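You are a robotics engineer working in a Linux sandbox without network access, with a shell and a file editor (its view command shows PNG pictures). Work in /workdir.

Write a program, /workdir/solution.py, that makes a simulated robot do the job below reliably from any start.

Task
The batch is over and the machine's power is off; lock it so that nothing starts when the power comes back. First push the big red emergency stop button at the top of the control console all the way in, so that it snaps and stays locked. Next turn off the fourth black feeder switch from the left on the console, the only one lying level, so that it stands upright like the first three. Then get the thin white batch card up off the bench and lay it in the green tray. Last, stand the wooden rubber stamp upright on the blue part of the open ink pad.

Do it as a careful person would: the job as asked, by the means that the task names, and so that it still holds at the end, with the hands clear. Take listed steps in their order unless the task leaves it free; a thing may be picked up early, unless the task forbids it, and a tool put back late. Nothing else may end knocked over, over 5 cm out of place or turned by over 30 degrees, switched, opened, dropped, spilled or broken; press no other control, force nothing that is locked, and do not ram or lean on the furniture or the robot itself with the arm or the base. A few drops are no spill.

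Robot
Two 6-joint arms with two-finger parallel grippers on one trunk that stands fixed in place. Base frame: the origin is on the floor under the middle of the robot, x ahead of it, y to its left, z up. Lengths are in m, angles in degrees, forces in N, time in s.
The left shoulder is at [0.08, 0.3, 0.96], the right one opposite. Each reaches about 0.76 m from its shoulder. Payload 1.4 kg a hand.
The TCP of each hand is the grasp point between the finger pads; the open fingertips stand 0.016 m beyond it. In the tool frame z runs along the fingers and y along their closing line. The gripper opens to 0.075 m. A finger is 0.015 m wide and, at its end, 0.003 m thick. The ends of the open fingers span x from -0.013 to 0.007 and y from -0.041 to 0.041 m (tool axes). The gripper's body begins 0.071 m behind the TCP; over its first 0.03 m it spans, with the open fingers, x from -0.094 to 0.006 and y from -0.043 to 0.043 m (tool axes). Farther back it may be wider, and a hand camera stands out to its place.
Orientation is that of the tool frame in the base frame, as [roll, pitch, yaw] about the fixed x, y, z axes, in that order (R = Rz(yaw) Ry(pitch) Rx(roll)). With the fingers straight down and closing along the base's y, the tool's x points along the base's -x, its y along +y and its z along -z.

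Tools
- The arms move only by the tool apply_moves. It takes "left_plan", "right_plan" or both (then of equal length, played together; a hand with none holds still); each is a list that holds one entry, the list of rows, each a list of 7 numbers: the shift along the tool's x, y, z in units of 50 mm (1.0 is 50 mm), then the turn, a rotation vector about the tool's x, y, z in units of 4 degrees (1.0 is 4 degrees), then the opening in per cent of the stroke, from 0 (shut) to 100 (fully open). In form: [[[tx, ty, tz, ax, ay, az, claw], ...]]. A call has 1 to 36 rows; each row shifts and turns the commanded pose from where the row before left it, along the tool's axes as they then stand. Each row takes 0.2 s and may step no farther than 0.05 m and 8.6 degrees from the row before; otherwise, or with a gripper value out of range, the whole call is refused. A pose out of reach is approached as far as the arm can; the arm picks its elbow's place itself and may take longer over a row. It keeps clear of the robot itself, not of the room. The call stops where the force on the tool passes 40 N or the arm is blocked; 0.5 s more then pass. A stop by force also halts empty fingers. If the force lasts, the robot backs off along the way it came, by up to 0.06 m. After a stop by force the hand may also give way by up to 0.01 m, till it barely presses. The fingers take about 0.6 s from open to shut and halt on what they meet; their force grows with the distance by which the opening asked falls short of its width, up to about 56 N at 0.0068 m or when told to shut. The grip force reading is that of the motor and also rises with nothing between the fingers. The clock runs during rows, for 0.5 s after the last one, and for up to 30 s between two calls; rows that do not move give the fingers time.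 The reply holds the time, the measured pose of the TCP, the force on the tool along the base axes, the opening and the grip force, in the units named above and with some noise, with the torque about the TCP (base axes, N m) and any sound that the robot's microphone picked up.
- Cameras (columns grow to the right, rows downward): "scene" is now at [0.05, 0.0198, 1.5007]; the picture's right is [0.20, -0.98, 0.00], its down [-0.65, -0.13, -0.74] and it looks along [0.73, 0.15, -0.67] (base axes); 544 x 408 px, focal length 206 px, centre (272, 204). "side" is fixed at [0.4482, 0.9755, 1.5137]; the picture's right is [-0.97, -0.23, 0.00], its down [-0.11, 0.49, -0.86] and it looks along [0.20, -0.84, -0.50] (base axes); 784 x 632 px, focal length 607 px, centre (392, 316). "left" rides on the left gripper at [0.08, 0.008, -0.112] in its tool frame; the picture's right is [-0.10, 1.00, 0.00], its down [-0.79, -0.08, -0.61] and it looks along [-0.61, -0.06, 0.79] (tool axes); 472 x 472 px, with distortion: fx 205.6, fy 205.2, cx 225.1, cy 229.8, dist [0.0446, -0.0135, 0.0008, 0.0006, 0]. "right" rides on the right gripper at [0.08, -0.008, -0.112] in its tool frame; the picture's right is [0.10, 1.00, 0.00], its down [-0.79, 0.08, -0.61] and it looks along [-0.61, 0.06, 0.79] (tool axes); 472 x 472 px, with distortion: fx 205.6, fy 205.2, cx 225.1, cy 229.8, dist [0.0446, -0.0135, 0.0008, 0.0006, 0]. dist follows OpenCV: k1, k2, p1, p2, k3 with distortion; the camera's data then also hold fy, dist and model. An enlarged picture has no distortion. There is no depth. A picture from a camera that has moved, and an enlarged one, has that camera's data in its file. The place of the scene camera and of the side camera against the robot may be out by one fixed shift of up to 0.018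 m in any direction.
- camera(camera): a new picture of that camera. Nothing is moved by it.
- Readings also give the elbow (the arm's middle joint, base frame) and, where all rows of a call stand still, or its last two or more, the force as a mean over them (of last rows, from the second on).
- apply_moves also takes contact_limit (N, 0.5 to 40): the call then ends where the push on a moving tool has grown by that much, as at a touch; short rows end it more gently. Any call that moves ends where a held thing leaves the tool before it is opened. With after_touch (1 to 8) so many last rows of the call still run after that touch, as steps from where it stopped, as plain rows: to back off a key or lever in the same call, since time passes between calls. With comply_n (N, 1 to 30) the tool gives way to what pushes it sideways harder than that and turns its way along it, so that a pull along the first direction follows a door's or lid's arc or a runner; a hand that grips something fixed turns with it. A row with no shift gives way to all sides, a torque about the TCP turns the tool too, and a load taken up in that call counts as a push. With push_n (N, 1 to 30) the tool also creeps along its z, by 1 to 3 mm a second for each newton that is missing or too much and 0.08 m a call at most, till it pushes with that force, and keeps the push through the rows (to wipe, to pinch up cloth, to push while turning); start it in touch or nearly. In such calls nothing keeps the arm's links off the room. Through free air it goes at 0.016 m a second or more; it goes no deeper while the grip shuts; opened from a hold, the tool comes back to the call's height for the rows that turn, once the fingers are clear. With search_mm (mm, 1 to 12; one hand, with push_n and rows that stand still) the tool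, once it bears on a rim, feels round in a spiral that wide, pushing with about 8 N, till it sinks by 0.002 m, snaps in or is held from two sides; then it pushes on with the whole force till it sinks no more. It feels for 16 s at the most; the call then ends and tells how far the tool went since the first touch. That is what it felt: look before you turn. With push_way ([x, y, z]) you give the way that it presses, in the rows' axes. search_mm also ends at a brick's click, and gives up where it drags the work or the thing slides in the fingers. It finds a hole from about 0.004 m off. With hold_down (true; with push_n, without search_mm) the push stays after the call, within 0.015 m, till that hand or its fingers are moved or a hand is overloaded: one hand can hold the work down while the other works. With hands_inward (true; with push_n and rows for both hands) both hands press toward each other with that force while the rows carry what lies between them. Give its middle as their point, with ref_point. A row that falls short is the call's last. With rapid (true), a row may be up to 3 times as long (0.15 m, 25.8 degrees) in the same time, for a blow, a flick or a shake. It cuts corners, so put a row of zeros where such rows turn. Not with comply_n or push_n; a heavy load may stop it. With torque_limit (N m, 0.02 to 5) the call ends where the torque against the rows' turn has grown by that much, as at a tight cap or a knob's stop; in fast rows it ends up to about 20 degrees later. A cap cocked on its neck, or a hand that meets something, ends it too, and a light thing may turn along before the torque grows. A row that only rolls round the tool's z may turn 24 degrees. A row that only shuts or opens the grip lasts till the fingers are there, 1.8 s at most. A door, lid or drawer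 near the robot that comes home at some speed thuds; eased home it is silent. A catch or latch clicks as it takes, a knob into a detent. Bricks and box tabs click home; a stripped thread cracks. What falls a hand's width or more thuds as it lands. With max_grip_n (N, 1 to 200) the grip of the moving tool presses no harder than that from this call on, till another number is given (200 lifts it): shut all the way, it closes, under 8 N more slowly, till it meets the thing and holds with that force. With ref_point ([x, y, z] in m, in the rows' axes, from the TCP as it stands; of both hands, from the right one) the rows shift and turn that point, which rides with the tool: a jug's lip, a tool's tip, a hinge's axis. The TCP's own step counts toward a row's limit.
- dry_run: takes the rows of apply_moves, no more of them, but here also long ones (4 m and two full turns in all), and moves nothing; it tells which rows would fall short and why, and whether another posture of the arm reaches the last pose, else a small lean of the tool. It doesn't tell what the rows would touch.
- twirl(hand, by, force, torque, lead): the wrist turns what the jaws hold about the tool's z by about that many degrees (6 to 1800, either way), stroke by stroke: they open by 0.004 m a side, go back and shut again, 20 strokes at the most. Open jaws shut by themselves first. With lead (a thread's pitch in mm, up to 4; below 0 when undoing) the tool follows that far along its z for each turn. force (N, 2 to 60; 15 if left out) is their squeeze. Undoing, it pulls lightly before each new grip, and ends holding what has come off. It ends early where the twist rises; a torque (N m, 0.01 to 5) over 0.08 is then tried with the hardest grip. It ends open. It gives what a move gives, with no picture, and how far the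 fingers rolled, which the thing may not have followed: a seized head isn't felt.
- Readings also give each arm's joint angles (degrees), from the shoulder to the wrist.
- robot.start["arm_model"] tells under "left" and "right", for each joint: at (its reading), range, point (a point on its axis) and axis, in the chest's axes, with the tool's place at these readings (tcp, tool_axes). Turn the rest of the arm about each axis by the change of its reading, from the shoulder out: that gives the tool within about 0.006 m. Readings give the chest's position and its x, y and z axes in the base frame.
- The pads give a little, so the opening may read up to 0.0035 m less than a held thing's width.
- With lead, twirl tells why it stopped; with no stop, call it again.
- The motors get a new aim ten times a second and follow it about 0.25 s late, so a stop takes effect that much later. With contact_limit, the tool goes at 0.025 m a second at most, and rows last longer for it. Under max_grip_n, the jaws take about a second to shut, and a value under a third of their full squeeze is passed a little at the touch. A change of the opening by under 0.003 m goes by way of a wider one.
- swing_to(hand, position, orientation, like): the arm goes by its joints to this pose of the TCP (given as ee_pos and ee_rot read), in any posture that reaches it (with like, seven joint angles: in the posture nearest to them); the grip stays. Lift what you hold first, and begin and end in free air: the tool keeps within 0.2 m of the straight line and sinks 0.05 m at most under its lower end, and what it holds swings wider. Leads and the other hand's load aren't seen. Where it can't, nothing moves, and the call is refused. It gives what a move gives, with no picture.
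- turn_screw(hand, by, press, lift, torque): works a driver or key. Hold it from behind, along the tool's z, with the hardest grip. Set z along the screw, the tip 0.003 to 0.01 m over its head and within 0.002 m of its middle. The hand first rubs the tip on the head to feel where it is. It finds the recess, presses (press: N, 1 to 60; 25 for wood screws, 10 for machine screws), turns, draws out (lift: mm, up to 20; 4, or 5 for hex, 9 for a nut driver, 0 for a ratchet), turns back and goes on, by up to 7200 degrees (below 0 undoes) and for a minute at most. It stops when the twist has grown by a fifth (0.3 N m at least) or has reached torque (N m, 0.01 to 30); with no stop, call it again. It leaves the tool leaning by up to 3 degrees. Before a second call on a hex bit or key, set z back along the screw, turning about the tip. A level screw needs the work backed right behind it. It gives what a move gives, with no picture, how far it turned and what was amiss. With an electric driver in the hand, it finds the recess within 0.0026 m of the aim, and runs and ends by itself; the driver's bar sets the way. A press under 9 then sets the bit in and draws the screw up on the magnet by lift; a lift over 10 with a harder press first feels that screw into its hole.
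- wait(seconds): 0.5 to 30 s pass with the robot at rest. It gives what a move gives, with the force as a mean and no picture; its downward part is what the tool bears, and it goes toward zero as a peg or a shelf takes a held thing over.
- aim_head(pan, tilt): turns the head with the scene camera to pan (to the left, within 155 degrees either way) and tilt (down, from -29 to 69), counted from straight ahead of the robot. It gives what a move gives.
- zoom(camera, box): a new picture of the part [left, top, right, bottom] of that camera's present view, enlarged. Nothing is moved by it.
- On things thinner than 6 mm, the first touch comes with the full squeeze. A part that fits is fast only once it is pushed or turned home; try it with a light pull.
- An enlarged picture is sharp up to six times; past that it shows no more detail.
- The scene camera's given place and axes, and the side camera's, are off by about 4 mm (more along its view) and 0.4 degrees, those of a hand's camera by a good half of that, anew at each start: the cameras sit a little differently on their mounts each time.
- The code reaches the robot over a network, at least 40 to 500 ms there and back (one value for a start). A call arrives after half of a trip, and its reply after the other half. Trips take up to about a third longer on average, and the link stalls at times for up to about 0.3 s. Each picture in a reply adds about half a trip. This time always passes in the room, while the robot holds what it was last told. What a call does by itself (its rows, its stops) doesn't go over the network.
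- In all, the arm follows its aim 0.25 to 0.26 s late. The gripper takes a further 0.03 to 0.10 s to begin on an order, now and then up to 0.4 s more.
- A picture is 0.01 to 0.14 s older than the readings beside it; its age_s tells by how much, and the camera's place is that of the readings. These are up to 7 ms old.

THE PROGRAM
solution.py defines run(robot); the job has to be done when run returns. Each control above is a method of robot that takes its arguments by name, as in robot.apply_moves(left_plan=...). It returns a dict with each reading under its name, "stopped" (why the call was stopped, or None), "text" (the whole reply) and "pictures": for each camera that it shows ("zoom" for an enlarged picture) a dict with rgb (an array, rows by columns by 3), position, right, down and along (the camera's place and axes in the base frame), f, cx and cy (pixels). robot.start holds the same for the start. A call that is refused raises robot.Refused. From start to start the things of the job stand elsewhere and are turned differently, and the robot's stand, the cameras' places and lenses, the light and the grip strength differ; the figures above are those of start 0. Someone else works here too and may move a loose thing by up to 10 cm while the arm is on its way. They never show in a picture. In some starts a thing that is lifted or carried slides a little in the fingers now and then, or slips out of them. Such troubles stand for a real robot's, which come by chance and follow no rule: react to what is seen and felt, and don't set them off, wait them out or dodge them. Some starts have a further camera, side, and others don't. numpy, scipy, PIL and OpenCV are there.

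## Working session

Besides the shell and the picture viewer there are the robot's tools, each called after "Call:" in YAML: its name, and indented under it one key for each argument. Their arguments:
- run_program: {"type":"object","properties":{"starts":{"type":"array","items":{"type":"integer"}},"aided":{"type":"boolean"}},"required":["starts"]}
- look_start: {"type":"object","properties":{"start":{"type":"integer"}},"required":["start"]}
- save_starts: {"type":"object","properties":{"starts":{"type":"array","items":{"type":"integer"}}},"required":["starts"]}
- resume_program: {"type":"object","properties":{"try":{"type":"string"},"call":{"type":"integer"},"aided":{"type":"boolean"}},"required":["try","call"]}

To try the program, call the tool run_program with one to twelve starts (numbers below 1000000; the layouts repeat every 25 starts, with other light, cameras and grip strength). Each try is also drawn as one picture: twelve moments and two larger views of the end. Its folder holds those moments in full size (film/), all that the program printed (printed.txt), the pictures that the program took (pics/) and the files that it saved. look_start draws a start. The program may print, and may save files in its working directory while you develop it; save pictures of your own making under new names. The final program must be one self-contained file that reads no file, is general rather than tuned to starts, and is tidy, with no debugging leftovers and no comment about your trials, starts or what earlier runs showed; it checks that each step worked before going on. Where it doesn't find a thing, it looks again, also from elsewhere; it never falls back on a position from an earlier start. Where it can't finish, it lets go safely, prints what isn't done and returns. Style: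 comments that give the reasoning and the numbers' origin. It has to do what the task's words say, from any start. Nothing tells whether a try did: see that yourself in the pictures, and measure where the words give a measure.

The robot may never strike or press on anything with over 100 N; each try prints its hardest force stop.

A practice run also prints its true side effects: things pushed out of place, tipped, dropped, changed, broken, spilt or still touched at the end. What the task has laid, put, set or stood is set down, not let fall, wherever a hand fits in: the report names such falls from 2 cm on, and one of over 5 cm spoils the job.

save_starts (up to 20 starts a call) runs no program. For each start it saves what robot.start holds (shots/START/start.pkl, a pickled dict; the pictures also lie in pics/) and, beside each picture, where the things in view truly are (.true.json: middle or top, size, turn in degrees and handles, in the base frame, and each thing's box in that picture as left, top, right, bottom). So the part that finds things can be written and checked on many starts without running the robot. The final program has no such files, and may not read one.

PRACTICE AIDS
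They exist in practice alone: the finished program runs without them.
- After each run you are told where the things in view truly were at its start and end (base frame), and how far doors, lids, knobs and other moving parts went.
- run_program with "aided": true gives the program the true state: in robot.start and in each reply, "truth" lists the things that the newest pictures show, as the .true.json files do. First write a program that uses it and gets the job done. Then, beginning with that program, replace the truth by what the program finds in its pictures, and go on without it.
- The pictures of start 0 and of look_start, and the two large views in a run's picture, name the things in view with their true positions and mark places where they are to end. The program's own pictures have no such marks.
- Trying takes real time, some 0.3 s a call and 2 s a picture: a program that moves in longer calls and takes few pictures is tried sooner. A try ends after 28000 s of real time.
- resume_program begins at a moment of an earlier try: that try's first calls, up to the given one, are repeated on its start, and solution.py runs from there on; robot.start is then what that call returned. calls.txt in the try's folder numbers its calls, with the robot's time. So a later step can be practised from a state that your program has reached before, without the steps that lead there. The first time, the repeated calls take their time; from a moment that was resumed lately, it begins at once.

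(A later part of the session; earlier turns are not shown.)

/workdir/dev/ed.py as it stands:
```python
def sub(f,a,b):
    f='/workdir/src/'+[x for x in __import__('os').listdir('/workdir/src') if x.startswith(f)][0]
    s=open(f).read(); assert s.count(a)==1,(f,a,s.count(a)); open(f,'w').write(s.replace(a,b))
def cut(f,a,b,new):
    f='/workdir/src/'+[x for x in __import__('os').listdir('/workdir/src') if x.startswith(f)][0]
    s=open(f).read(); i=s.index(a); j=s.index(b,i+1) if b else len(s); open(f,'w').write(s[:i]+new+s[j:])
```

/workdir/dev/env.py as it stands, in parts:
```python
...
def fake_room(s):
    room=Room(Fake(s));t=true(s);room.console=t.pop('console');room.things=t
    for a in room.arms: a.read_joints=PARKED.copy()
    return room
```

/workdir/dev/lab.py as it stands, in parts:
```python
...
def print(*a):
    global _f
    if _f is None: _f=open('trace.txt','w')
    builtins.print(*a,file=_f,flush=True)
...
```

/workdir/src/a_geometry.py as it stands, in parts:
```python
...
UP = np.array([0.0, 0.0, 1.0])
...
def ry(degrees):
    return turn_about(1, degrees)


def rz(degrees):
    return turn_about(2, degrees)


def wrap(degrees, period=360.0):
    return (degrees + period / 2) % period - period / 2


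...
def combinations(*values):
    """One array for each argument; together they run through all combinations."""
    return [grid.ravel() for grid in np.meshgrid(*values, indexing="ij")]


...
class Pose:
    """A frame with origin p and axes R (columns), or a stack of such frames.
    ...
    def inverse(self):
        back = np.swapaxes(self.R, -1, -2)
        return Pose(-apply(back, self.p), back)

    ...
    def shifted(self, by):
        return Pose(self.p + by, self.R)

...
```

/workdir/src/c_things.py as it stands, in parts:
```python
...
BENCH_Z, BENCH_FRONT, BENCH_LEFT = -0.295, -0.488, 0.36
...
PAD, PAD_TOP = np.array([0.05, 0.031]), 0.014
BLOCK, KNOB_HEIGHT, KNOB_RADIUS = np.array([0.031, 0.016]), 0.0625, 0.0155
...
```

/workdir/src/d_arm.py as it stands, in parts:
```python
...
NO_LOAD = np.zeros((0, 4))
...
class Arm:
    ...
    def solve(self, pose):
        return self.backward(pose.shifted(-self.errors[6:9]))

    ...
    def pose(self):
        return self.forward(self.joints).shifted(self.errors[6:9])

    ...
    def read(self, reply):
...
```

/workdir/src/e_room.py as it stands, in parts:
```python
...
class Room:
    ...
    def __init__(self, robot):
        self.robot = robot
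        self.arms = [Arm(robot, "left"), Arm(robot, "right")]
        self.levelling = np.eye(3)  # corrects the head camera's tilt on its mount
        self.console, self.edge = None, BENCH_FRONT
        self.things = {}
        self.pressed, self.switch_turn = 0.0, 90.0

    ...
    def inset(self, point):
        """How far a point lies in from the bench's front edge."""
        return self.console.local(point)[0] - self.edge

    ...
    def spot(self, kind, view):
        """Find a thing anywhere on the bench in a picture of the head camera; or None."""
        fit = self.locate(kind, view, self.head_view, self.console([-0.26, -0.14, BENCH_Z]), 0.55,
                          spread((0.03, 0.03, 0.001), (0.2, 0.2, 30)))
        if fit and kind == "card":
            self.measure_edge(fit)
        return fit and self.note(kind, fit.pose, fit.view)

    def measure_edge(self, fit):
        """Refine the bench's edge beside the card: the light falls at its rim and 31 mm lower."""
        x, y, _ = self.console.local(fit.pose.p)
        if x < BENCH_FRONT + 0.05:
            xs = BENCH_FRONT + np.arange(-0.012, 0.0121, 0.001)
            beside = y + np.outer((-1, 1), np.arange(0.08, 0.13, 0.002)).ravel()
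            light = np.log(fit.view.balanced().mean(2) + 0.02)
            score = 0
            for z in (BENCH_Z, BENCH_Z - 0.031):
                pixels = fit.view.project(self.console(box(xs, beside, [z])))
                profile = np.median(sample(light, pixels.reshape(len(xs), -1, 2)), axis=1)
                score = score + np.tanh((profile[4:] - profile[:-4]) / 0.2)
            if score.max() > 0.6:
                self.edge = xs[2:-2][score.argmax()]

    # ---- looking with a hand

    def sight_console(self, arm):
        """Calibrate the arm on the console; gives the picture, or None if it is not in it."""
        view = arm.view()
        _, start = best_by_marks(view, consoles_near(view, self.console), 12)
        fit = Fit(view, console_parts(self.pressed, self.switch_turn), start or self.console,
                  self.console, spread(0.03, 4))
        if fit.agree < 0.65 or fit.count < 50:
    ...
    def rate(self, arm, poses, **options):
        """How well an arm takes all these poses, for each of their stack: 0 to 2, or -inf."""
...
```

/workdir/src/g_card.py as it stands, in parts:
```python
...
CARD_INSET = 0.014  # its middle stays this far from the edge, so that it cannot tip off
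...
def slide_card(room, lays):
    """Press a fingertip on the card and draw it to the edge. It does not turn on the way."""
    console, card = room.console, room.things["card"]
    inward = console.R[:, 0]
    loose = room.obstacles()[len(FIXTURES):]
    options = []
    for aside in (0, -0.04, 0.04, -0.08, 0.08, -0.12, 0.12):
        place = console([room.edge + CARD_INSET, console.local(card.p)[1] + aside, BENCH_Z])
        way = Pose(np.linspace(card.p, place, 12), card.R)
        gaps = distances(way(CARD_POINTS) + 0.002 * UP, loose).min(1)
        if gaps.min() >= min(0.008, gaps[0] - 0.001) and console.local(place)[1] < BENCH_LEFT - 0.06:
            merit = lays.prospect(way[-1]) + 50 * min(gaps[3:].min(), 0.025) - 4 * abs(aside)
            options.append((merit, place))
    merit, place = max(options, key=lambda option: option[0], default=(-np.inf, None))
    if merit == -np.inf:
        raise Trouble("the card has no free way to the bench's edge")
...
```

View /workdir/pics/m.png

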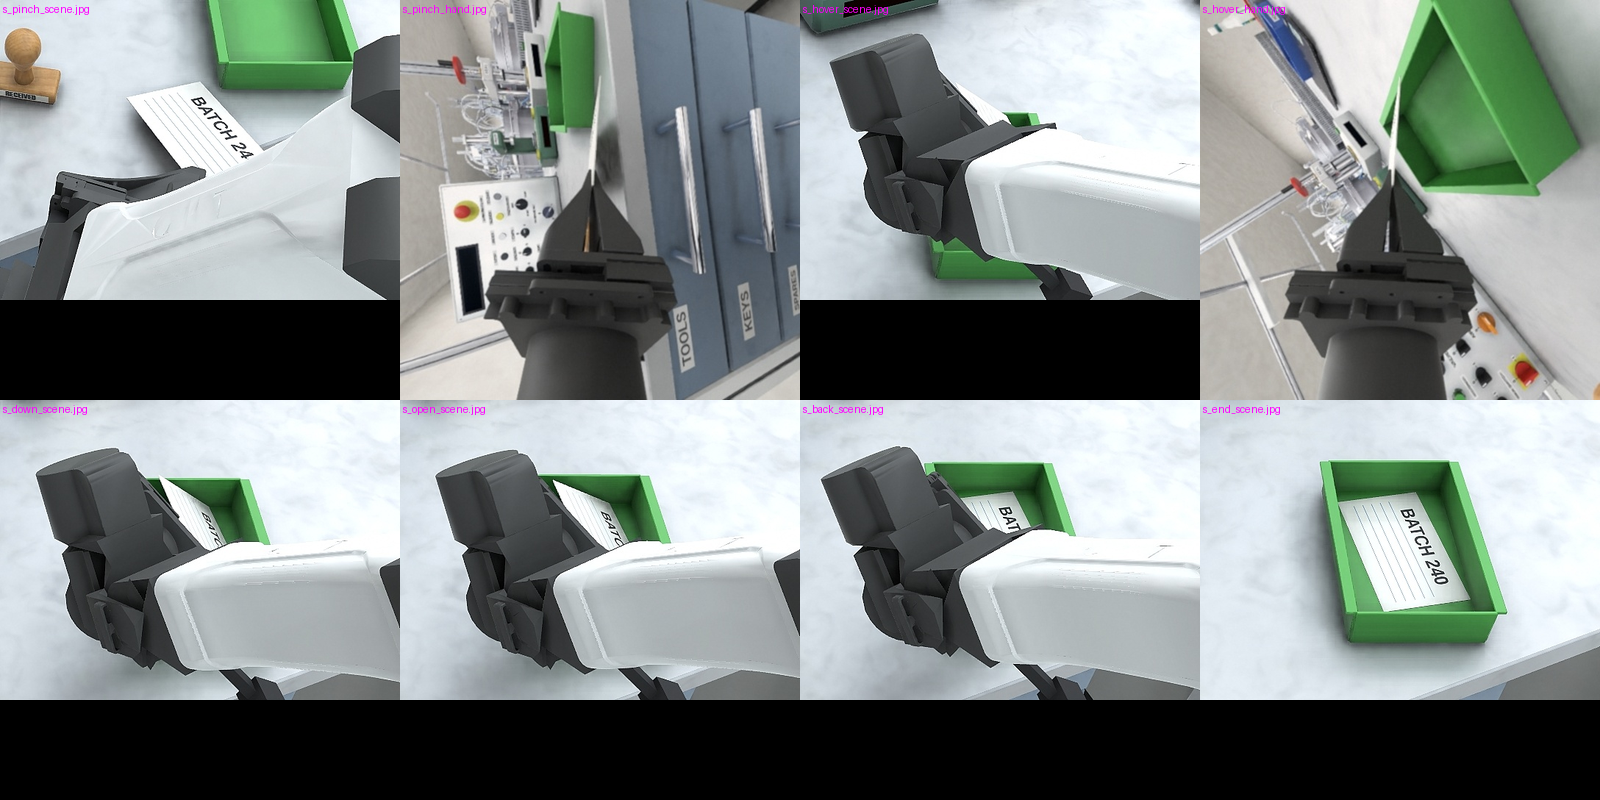

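```bash
cd /workdir && python3 - <<'E'
exec(open('dev/ed.py').read())
sub('e_','''        if fit and kind == "card":
            self.measure_edge(fit)
''','')
cut('e_','    def measure_edge','    # ---- looking with a hand','')
sub('e_','self.console, self.edge = None, BENCH_FRONT','self.console = None')
sub('e_','[0] - self.edge','[0] - BENCH_FRONT')
sub('g_','room.edge + CARD_INSET','BENCH_FRONT + CARD_INSET')
E
cat > src/h_stamp.py <<'E'
# ---------------------------------------------------------------------------- the stamp
# It is held by its round knob, which can be gripped from any side and under which it hangs
# upright. The block must lie along the pad, or it would stand on the pad's raised rim.

STAMP_OPENING = 0.062
STAMP_BALLS = np.array([(x, y, 0.011, 0.012) for x in (-0.022, 0, 0.022) for y in (-0.007, 0.007)]
                       + [(0, 0, 0.035, 0.012)])


def stamp_move(room, stamp, targets, merits):
    """The best way to take the stamp to one of the targets: rating, arm, grip and target."""
    yaw, pitch = combinations(range(0, 360, 10), (180, 170, 160, 150, 140, 130, 122, 115))
    grips = Pose(stamp([0, 0, KNOB_HEIGHT]), rz(yaw) @ ry(pitch)) * Pose([0.003, 0, 0.002])
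    best = (-np.inf, None, None, None)
    for arm in room.arms:
        i, j = combinations(np.flatnonzero(arm.leeway(arm.solve(grips)) > 3), range(len(merits)))
        picks, places = grips[i], targets[j] * stamp.inverse() * grips[i]
        merit = merits[j] - (180 - pitch[i]) / 80
        leeway = np.minimum(arm.leeway(arm.solve(picks)), arm.leeway(arm.solve(places)))
        k = np.argsort(-merit - np.minimum(leeway / 15, 1))
        k = k[leeway[k] > 3][:150]
        if len(k):
            stations = [pose[k].shifted(up * UP) for pose in (picks, places) for up in (0, 0.06)]
            ratings = merit[k] + room.rate(arm, stations, width=STAMP_OPENING, load=NO_LOAD,
                                           skip=["stamp"])
            if ratings.max() > best[0]:
                k = k[ratings.argmax()]
                best = (ratings.max(), arm, picks[k], targets[j[k]])
    return best


def on_pad(room):
    """The stamp's poses on the blue part, with their merits; 16 degrees still leave 7 mm."""
    flip, turn = combinations((0, 180), (0, 8, -8, 16, -16))
    return room.things["pad"] * Pose(PAD_TOP * UP, rz(flip + turn)), -np.abs(turn) / 20
E
cat > dev/p2.py <<'E'
exec(open('dev/env.py').read())
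import time
for s in range(25):
    room=fake_room(s);t0=time.time()
    r,arm,g,t=stamp_move(room,room.things['stamp'],*on_pad(room))
    print(s,'%.2fs'%(time.time()-t0),round(r,2),arm and (arm.name,round(np.degrees(np.arccos(g.R[2,2]))),round(wrap(t.yaw-room.things['stamp'].yaw)),round(wrap(t.yaw-room.things['pad'].yaw,180))),[[float(np.linalg.norm((room.things[k].p-a.base)[:2]).round(2)) for a in room.arms] for k in ('stamp','pad')])
E
python3 dev/p2.py
```

```text
0 0.08s 1.38 ('left', 130, -58, 0) [[0.45, 0.68], [0.58, 0.91]]
1 0.09s 1.5 ('left', 140, 65, 0) [[0.42, 0.69], [0.53, 0.89]]
2 0.18s 1.62 ('right', 150, -36, 0) [[0.61, 0.42], [0.43, 0.51]]
3 0.16s 1.34 ('left', 130, -3, 0) [[0.62, 0.69], [0.35, 0.63]]
4 0.05s 1.38 ('left', 130, 10, 0) [[0.59, 0.85], [0.42, 0.95]]
5 0.05s 1.5 ('right', 140, 1, 0) [[0.78, 0.47], [0.49, 0.54]]
6 0.04s 1.38 ('right', 130, 17, 0) [[0.78, 0.53], [0.6, 0.59]]
7 0.04s 1.5 ('left', 140, 75, 0) [[0.56, 0.82], [0.36, 0.84]]
8 0.02s 1.27 ('right', 122, 93, 0) [[0.88, 0.62], [0.57, 0.59]]
9 0.01s 0.58 ('left', 115, -73, 0) [[0.65, 0.87], [0.56, 0.93]]
10 0.03s 1.27 ('left', 122, -65, 0) [[0.63, 0.78], [0.43, 0.67]]
11 0.04s 1.5 ('left', 140, -25, 0) [[0.48, 0.6], [0.53, 0.88]]
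12 0.03s 1.27 ('left', 122, 109, 0) [[0.6, 0.72], [0.53, 0.87]]
13 0.04s 1.38 ('left', 130, 94, 0) [[0.57, 0.79], [0.32, 0.67]]
14 0.04s 1.38 ('right', 130, 94, 0) [[0.69, 0.58], [0.38, 0.54]]
15 0.02s 1.0 ('left', 122, 70, 0) [[0.65, 0.82], [0.42, 0.55]]
16 0.05s 1.27 ('left', 122, 48, 0) [[0.62, 0.69], [0.39, 0.67]]
17 0.03s 1.27 ('right', 122, 26, 0) [[0.83, 0.64], [0.6, 0.52]]
18 0.04s 1.38 ('left', 130, 44, 0) [[0.6, 0.75], [0.5, 0.82]]
19 0.04s 1.38 ('left', 130, 14, 0) [[0.59, 0.79], [0.56, 0.89]]
20 0.05s 1.75 ('left', 160, -46, 0) [[0.46, 0.57], [0.31, 0.58]]
21 0.04s 1.38 ('left', 130, 84, 0) [[0.61, 0.71], [0.47, 0.89]]
22 0.01s 0.63 ('left', 115, 41, 0) [[0.69, 0.67], [0.49, 0.71]]
23 0.02s 1.27 ('left', 122, 118, 0) [[0.55, 0.72], [0.61, 0.96]]
24 0.04s 1.38 ('left', 130, 101, 0) [[0.58, 0.72], [0.45, 0.83]]
```

```bash
cd /workdir; ls; wc -l src/*.py; cat src/a_geometry.py src/b_vision.py
```

```text
__pycache__
dev
pics
runs
shots
solution.py
src
start0
tab.py
  136 src/a_geometry.py
  193 src/b_vision.py
  197 src/c_things.py
  256 src/d_arm.py
  345 src/e_room.py
   88 src/f_console.py
  203 src/g_card.py
   35 src/h_stamp.py
 1453 total
"""Lock the console, lay the batch card in the tray and stand the stamp on the ink pad.

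The head camera finds the console, which is fixed to the bench and so gives the bench's
height, level and front edge; then it finds the loose things. The arms lie up to 25 mm and
5 degrees from where they are read, mostly as steady offsets of the joints, so every look
through a hand camera also updates an estimate of these offsets. Each step is checked in a
new picture and tried again if it did not work.

Lengths are in m and angles in degrees. Sizes of things were measured in enlarged pictures.
"""
import itertools

import cv2
import numpy as np
from scipy import ndimage
from scipy.sparse.csgraph import dijkstra
from scipy.spatial.transform import Rotation

UP = np.array([0.0, 0.0, 1.0])


class Trouble(Exception):
    """An attempt went wrong; the step may be tried again."""


# ---------------------------------------------------------------------------- geometry

def turn_about(axis, degrees):
    """Rotation matrix about axis 0, 1 or 2; a stack of them for an array of angles."""
    angle = np.radians(degrees)
    i, j = (axis + 1) % 3, (axis + 2) % 3
    m = np.zeros(np.shape(angle) + (3, 3))
    m[..., axis, axis] = 1
    m[..., i, i] = m[..., j, j] = np.cos(angle)
    m[..., j, i] = np.sin(angle)
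    m[..., i, j] = -np.sin(angle)
    return m


def rx(degrees):
    return turn_about(0, degrees)


def ry(degrees):
    return turn_about(1, degrees)


def rz(degrees):
    return turn_about(2, degrees)


def wrap(degrees, period=360.0):
    return (degrees + period / 2) % period - period / 2


def heading(vector):
    x, y = np.moveaxis(vector, -1, 0)[:2]
    return np.degrees(np.arctan2(y, x))


def apply(matrices, vectors):
    return (matrices @ np.asarray(vectors, float)[..., None])[..., 0]


def combinations(*values):
    """One array for each argument; together they run through all combinations."""
    return [grid.ravel() for grid in np.meshgrid(*values, indexing="ij")]


def box(xs, ys, zs):
    return np.array(list(itertools.product(xs, ys, zs)), float)


class Pose:
    """A frame with origin p and axes R (columns), or a stack of such frames.

    Calling it maps local points outward.
    """

    def __init__(self, p=np.zeros(3), R=np.eye(3)):
        stack = np.broadcast_shapes(np.shape(p)[:-1], np.shape(R)[:-2])
        self.p = np.broadcast_to(np.asarray(p, float), stack + (3,))
        self.R = np.broadcast_to(np.asarray(R, float), stack + (3, 3))

    def __call__(self, local):
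        origin = self.p[..., None, :] if np.ndim(local) > 1 else self.p
        return origin + np.asarray(local, float) @ np.swapaxes(self.R, -1, -2)

    def __getitem__(self, index):
        return Pose(self.p[index], self.R[index])

    def __mul__(self, other):
        return Pose(self.p + apply(self.R, other.p), self.R @ other.R)

    def inverse(self):
        back = np.swapaxes(self.R, -1, -2)
        return Pose(-apply(back, self.p), back)

    def local(self, points):
        return (np.asarray(points, float) - self.p) @ self.R

    def shifted(self, by):
        return Pose(self.p + by, self.R)

    def nudged(self, step):
        """Moved by a shift and a rotation vector (radians), both along the outer axes."""
        return Pose(self.p + step[:3], Rotation.from_rotvec(step[3:]).as_matrix() @ self.R)

    def minus(self, start):
        """The step that nudges start onto this pose."""
        turn = Rotation.from_matrix(self.R @ start.R.T).as_rotvec()
        return np.concatenate([self.p - start.p, turn])

    def gap(self, other):
        """Distance and angle to another pose."""
        step = self.minus(other)
        return np.linalg.norm(step[:3]), np.degrees(np.linalg.norm(step[3:]))

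    @property
    def yaw(self):
        return heading(self.R[..., 0])


def between(start, end, step, turn):
    """Poses along the straight way from start to end, at most step and turn apart."""
    distance, angle = end.gap(start)
    count = int(max(1, np.ceil(distance / step), np.ceil(angle / turn)))
    whole = end.minus(start)
    return [start.nudged(whole * k / count) for k in range(1, count + 1)]


def spread(shift, turn):
    """Six standard deviations from those of a shift (m) and a turn (degrees)."""
    return np.concatenate([np.broadcast_to(shift, 3), np.radians(np.broadcast_to(turn, 3))])


# ---------------------------------------------------------------------------- pictures

# For each colour: how far it leads the other channels, and that lead (as a part of the
# brightness) on grey surroundings and at the least on the thing itself.
COLOURS = {
    "red": (lambda r, g, b: r - 1.25 * np.maximum(g, b), 0.0, 0.45),
    "yellow": (lambda r, g, b: np.minimum(r, g) - b - np.abs(r - g), 0.05, 0.4),
    "orange": (lambda r, g, b: r - b, 0.1, 0.65),
    "wood": (lambda r, g, b: r - b, 0.08, 0.42),
    "green": (lambda r, g, b: g - np.maximum(r, b), 0.06, 0.36),
    "blue": (lambda r, g, b: b - np.maximum(r, g), 0.06, 0.36),
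}


class View:
    """A picture with its camera; hidden marks the pixels that the robot itself covers."""

    def __init__(self, picture):
        self.rgb = np.asarray(picture["rgb"])
        self.height, self.width = self.rgb.shape[:2]
        axes = np.array([picture[k] for k in ("right", "down", "along")], float).T
        self.pose = Pose(picture["position"], Rotation.from_matrix(axes).as_matrix())
        self.f = np.array([picture["f"], picture.get("fy", picture["f"])], float)
        self.centre = np.array([picture["cx"], picture["cy"]], float) - 0.5
        self.dist = np.asarray(picture.get("dist", np.zeros(5)), float)
        self.hidden = np.zeros((self.height, self.width), bool)
        self.maps = {}

    def distort(self, xy):
        k1, k2, p1, p2, k3 = self.dist
        x, y = xy[..., 0], xy[..., 1]
        r2 = np.minimum(x * x + y * y, 3.0)  # the polynomial folds back beyond the corners
        k = 1 + r2 * (k1 + r2 * (k2 + r2 * k3))
        return np.stack([x * k + 2 * p1 * x * y + p2 * (r2 + 2 * x * x),
                         y * k + 2 * p2 * x * y + p1 * (r2 + 2 * y * y)], -1)

    def project(self, points):
        c = self.pose.local(points)
        xy = np.clip(c[..., :2] / np.maximum(c[..., 2:], 1e-4), -8, 8)
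        return self.distort(xy) * self.f + self.centre

    def ray(self, pixels):
        xy = seen = (np.asarray(pixels, float) - self.centre) / self.f
        for _ in range(6):
            xy = xy + seen - self.distort(xy)
        return np.concatenate([xy, np.ones_like(xy[..., :1])], -1) @ self.pose.R.T

    def shows(self, pixels):
        u, v = np.round(np.moveaxis(pixels, -1, 0)).astype(int)
        inside = (u >= 0) & (v >= 0) & (u < self.width) & (v < self.height)
        return inside & ~self.hidden[np.clip(v, 0, self.height - 1), np.clip(u, 0, self.width - 1)]

    def hide(self, points):
        """Mask out a convex body."""
        if self.pose.local(points)[:, 2].max() > 0:
            mask = np.zeros(self.hidden.shape, np.uint8)
            hull = cv2.convexHull(np.round(self.project(points)).astype(np.int32))
            self.hidden |= cv2.fillConvexPoly(mask, hull, 1) > 0

    def balanced(self):
        """The picture scaled so that the grey bench and panel are (1, 1, 1) in any light."""
        if "balanced" not in self.maps:
            image = cv2.GaussianBlur(self.rgb.astype(np.float32) / 255, (0, 0), 0.7)
            top, low = image.max(2), image.min(2)
            grey = (top - low < 0.25 * top) & (top > 0.2) & ~self.hidden
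            tint = np.median(image[grey], 0) if grey.sum() > 500 else np.full(3, 0.8)
            self.maps["balanced"] = image / tint.astype(np.float32)
        return self.maps["balanced"]

    def share(self, colour):
        """A map that is about 1 higher on that colour than beside it."""
        if colour not in self.maps:
            image = self.balanced()
            top = image.max(2)
            if colour == "pale":  # the card is only 5 to 20 % brighter than the bench
                level = 4 * np.log(image.mean(2) + 0.06)
            elif colour == "ink":
                level = -2 * image.mean(2)
            elif colour == "dark":
                level = np.clip((0.85 - top) / 0.45, 0, 1.5)
            else:
                lead, none, full = COLOURS[colour]
                level = lead(*np.moveaxis(image, 2, 0)) / (top + 0.08)
                level = np.clip((level - none) / (full - none), 0, 1.5)
            self.maps[colour] = level.astype(np.float32)
        return self.maps[colour]

    def blobs(self, colour, least):
        """Centres of the patches of a colour that have at least so many pixels."""
        mask = (self.share(colour) > 0.6) & ~self.hidden
        _, _, stats, centres = cv2.connectedComponentsWithStats(mask.astype(np.uint8))
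        return centres[1:][stats[1:, cv2.CC_STAT_AREA] >= least]


def sample(image, pixels):
    uv = np.asarray(pixels, np.float32)
    return cv2.remap(image, uv[..., 0], uv[..., 1], cv2.INTER_LINEAR,
                     borderMode=cv2.BORDER_REPLICATE)


def outline(view, pose, parts):
    """Points every 4 px round a thing's parts: part number, place on the thing, normal.

    A part is (colour, corners of a convex body, layer). Its rim does not count where it
    runs through a part of the same or a higher layer.
    """
    hulls = {}
    for k, (_, points, _) in enumerate(parts):
        if view.pose.local(pose(points))[:, 2].min() > 0.02:
            uv = view.project(pose(points)).astype(np.float32)
            order = cv2.convexHull(uv, returnPoints=False)[:, 0]
            if len(order) > 2:
                order = np.append(order, order[0])
                hulls[k] = points[order], uv[order]
    found = [(np.zeros(0, int), np.zeros((0, 3)), np.zeros((0, 2)))]
    for k, (corners, uv) in hulls.items():
        sides = np.diff(uv.astype(float), axis=0)
        lengths = np.linalg.norm(sides, axis=1)
        ends = np.cumsum(lengths)
        count = int(np.clip(ends[-1] / 4, 10, 80))
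        at = (np.arange(count) + 0.5) * ends[-1] / count
        i = np.searchsorted(ends, at)
        back = ((ends[i] - at) / lengths[i])[:, None]
        local = corners[i] * back + corners[i + 1] * (1 - back)
        pixels = view.project(pose(local))
        normals = sides[i, ::-1] * [1, -1] / lengths[i, None]
        normals *= np.sign(((pixels - uv.mean(0)) * normals).sum(1))[:, None]
        keep = view.shows(pixels)
        for j, (_, other) in hulls.items():
            overlap = (other.max(0) > uv.min(0)).all() and (other.min(0) < uv.max(0)).all()
            if j != k and overlap and parts[j][2] >= parts[k][2]:
                keep &= [cv2.pointPolygonTest(other, tuple(p), True) < -1 for p in pixels]
        found.append((np.full(keep.sum(), k), local[keep], normals[keep]))
    return [np.concatenate(column) for column in zip(*found)]


def find_edges(view, colour, pixels, normals, reach):
    """How far along each normal (px) the colour ends; nan where no such edge is in reach."""
    steps = np.arange(-reach - 2, reach + 2.1, 0.5)
    lines = pixels[:, None] + steps[:, None] * normals[:, None]
    profile = sample(view.share(colour), lines)
    fall = -ndimage.gaussian_filter1d(profile, 2.0, axis=1, order=1, mode="nearest")
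    before, inner, after = fall[:, :-2], fall[:, 1:-1], fall[:, 2:]
    # A full step falls by about 0.13 a sample; a fifth of that stands clear of the grain.
    peak = (inner > 0.025) & (inner >= before) & (inner > after)
    peak &= ndimage.minimum_filter1d(view.shows(lines), 9, axis=1)[:, 1:-1]
    i = np.argmax(peak * np.tanh(inner / 0.12) * np.exp(-0.5 * (steps[1:-1] / reach) ** 2), 1)
    a, b, c = (values[np.arange(len(i)), i] for values in (before, inner, after))
    offset = steps[i + 1] + 0.25 * (a - c) / np.minimum(a - 2 * b + c, -1e-6)
    return np.where(peak.any(1), offset, np.nan)


class Fit:
    """A thing's pose, pulled from a guess onto its edges in a picture.

    agree is the part of the outline in view that found its edge within 1.5 px or 1.2 mm, count
    the number of those points, and information the inverse covariance that they give the pose.
    """

    def __init__(self, view, parts, guess, prior, sigma, reaches=(10, 7, 4, 3, 3)):
        self.view, self.pose = view, guess
        self.agree, self.count, self.information = 0.0, 0, np.zeros((6, 6))
        for reach in reaches:
            self.part, self.local, self.normals = outline(view, self.pose, parts)
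            if len(self.part) < 12:
                self.agree, self.count = 0.0, 0
                return
            pixels = view.project(self.pose(self.local))
            colours = np.array([parts[k][0] for k in self.part])
            offset = np.zeros(len(pixels))
            for colour in set(colours):
                own = colours == colour
                offset[own] = find_edges(view, colour, pixels[own], self.normals[own], reach)
            found = np.isfinite(offset)
            self.target = (pixels * self.normals).sum(1) + np.nan_to_num(offset)
            for tolerance in (reach / 2, reach / 3, reach / 4):
                miss = self.miss(self.pose)
                slope = np.array([self.miss(self.pose.nudged(step)) - miss
                                  for step in 1e-5 * np.eye(6)]).T / 1e-5
                # Neighbouring points share their errors, so each counts as good to 3 px.
                weight = found / (1 + (miss / tolerance) ** 2) / 3.0 ** 2
                self.information = slope.T @ (weight[:, None] * slope)
                pull = slope.T @ (weight * miss) + self.pose.minus(prior) / sigma ** 2
                step = np.linalg.solve(self.information + np.diag(sigma ** -2.0), pull)
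                self.pose = self.pose.nudged(-step)
            scale = view.f[0] / np.linalg.norm(self.pose.p - view.pose.p)
            self.close = found & (np.abs(self.miss(self.pose)) < max(1.5, 0.0012 * scale))
            self.agree, self.count = self.close.mean(), self.close.sum()

    def miss(self, pose):
        return (self.view.project(pose(self.local)) * self.normals).sum(1) - self.target
```

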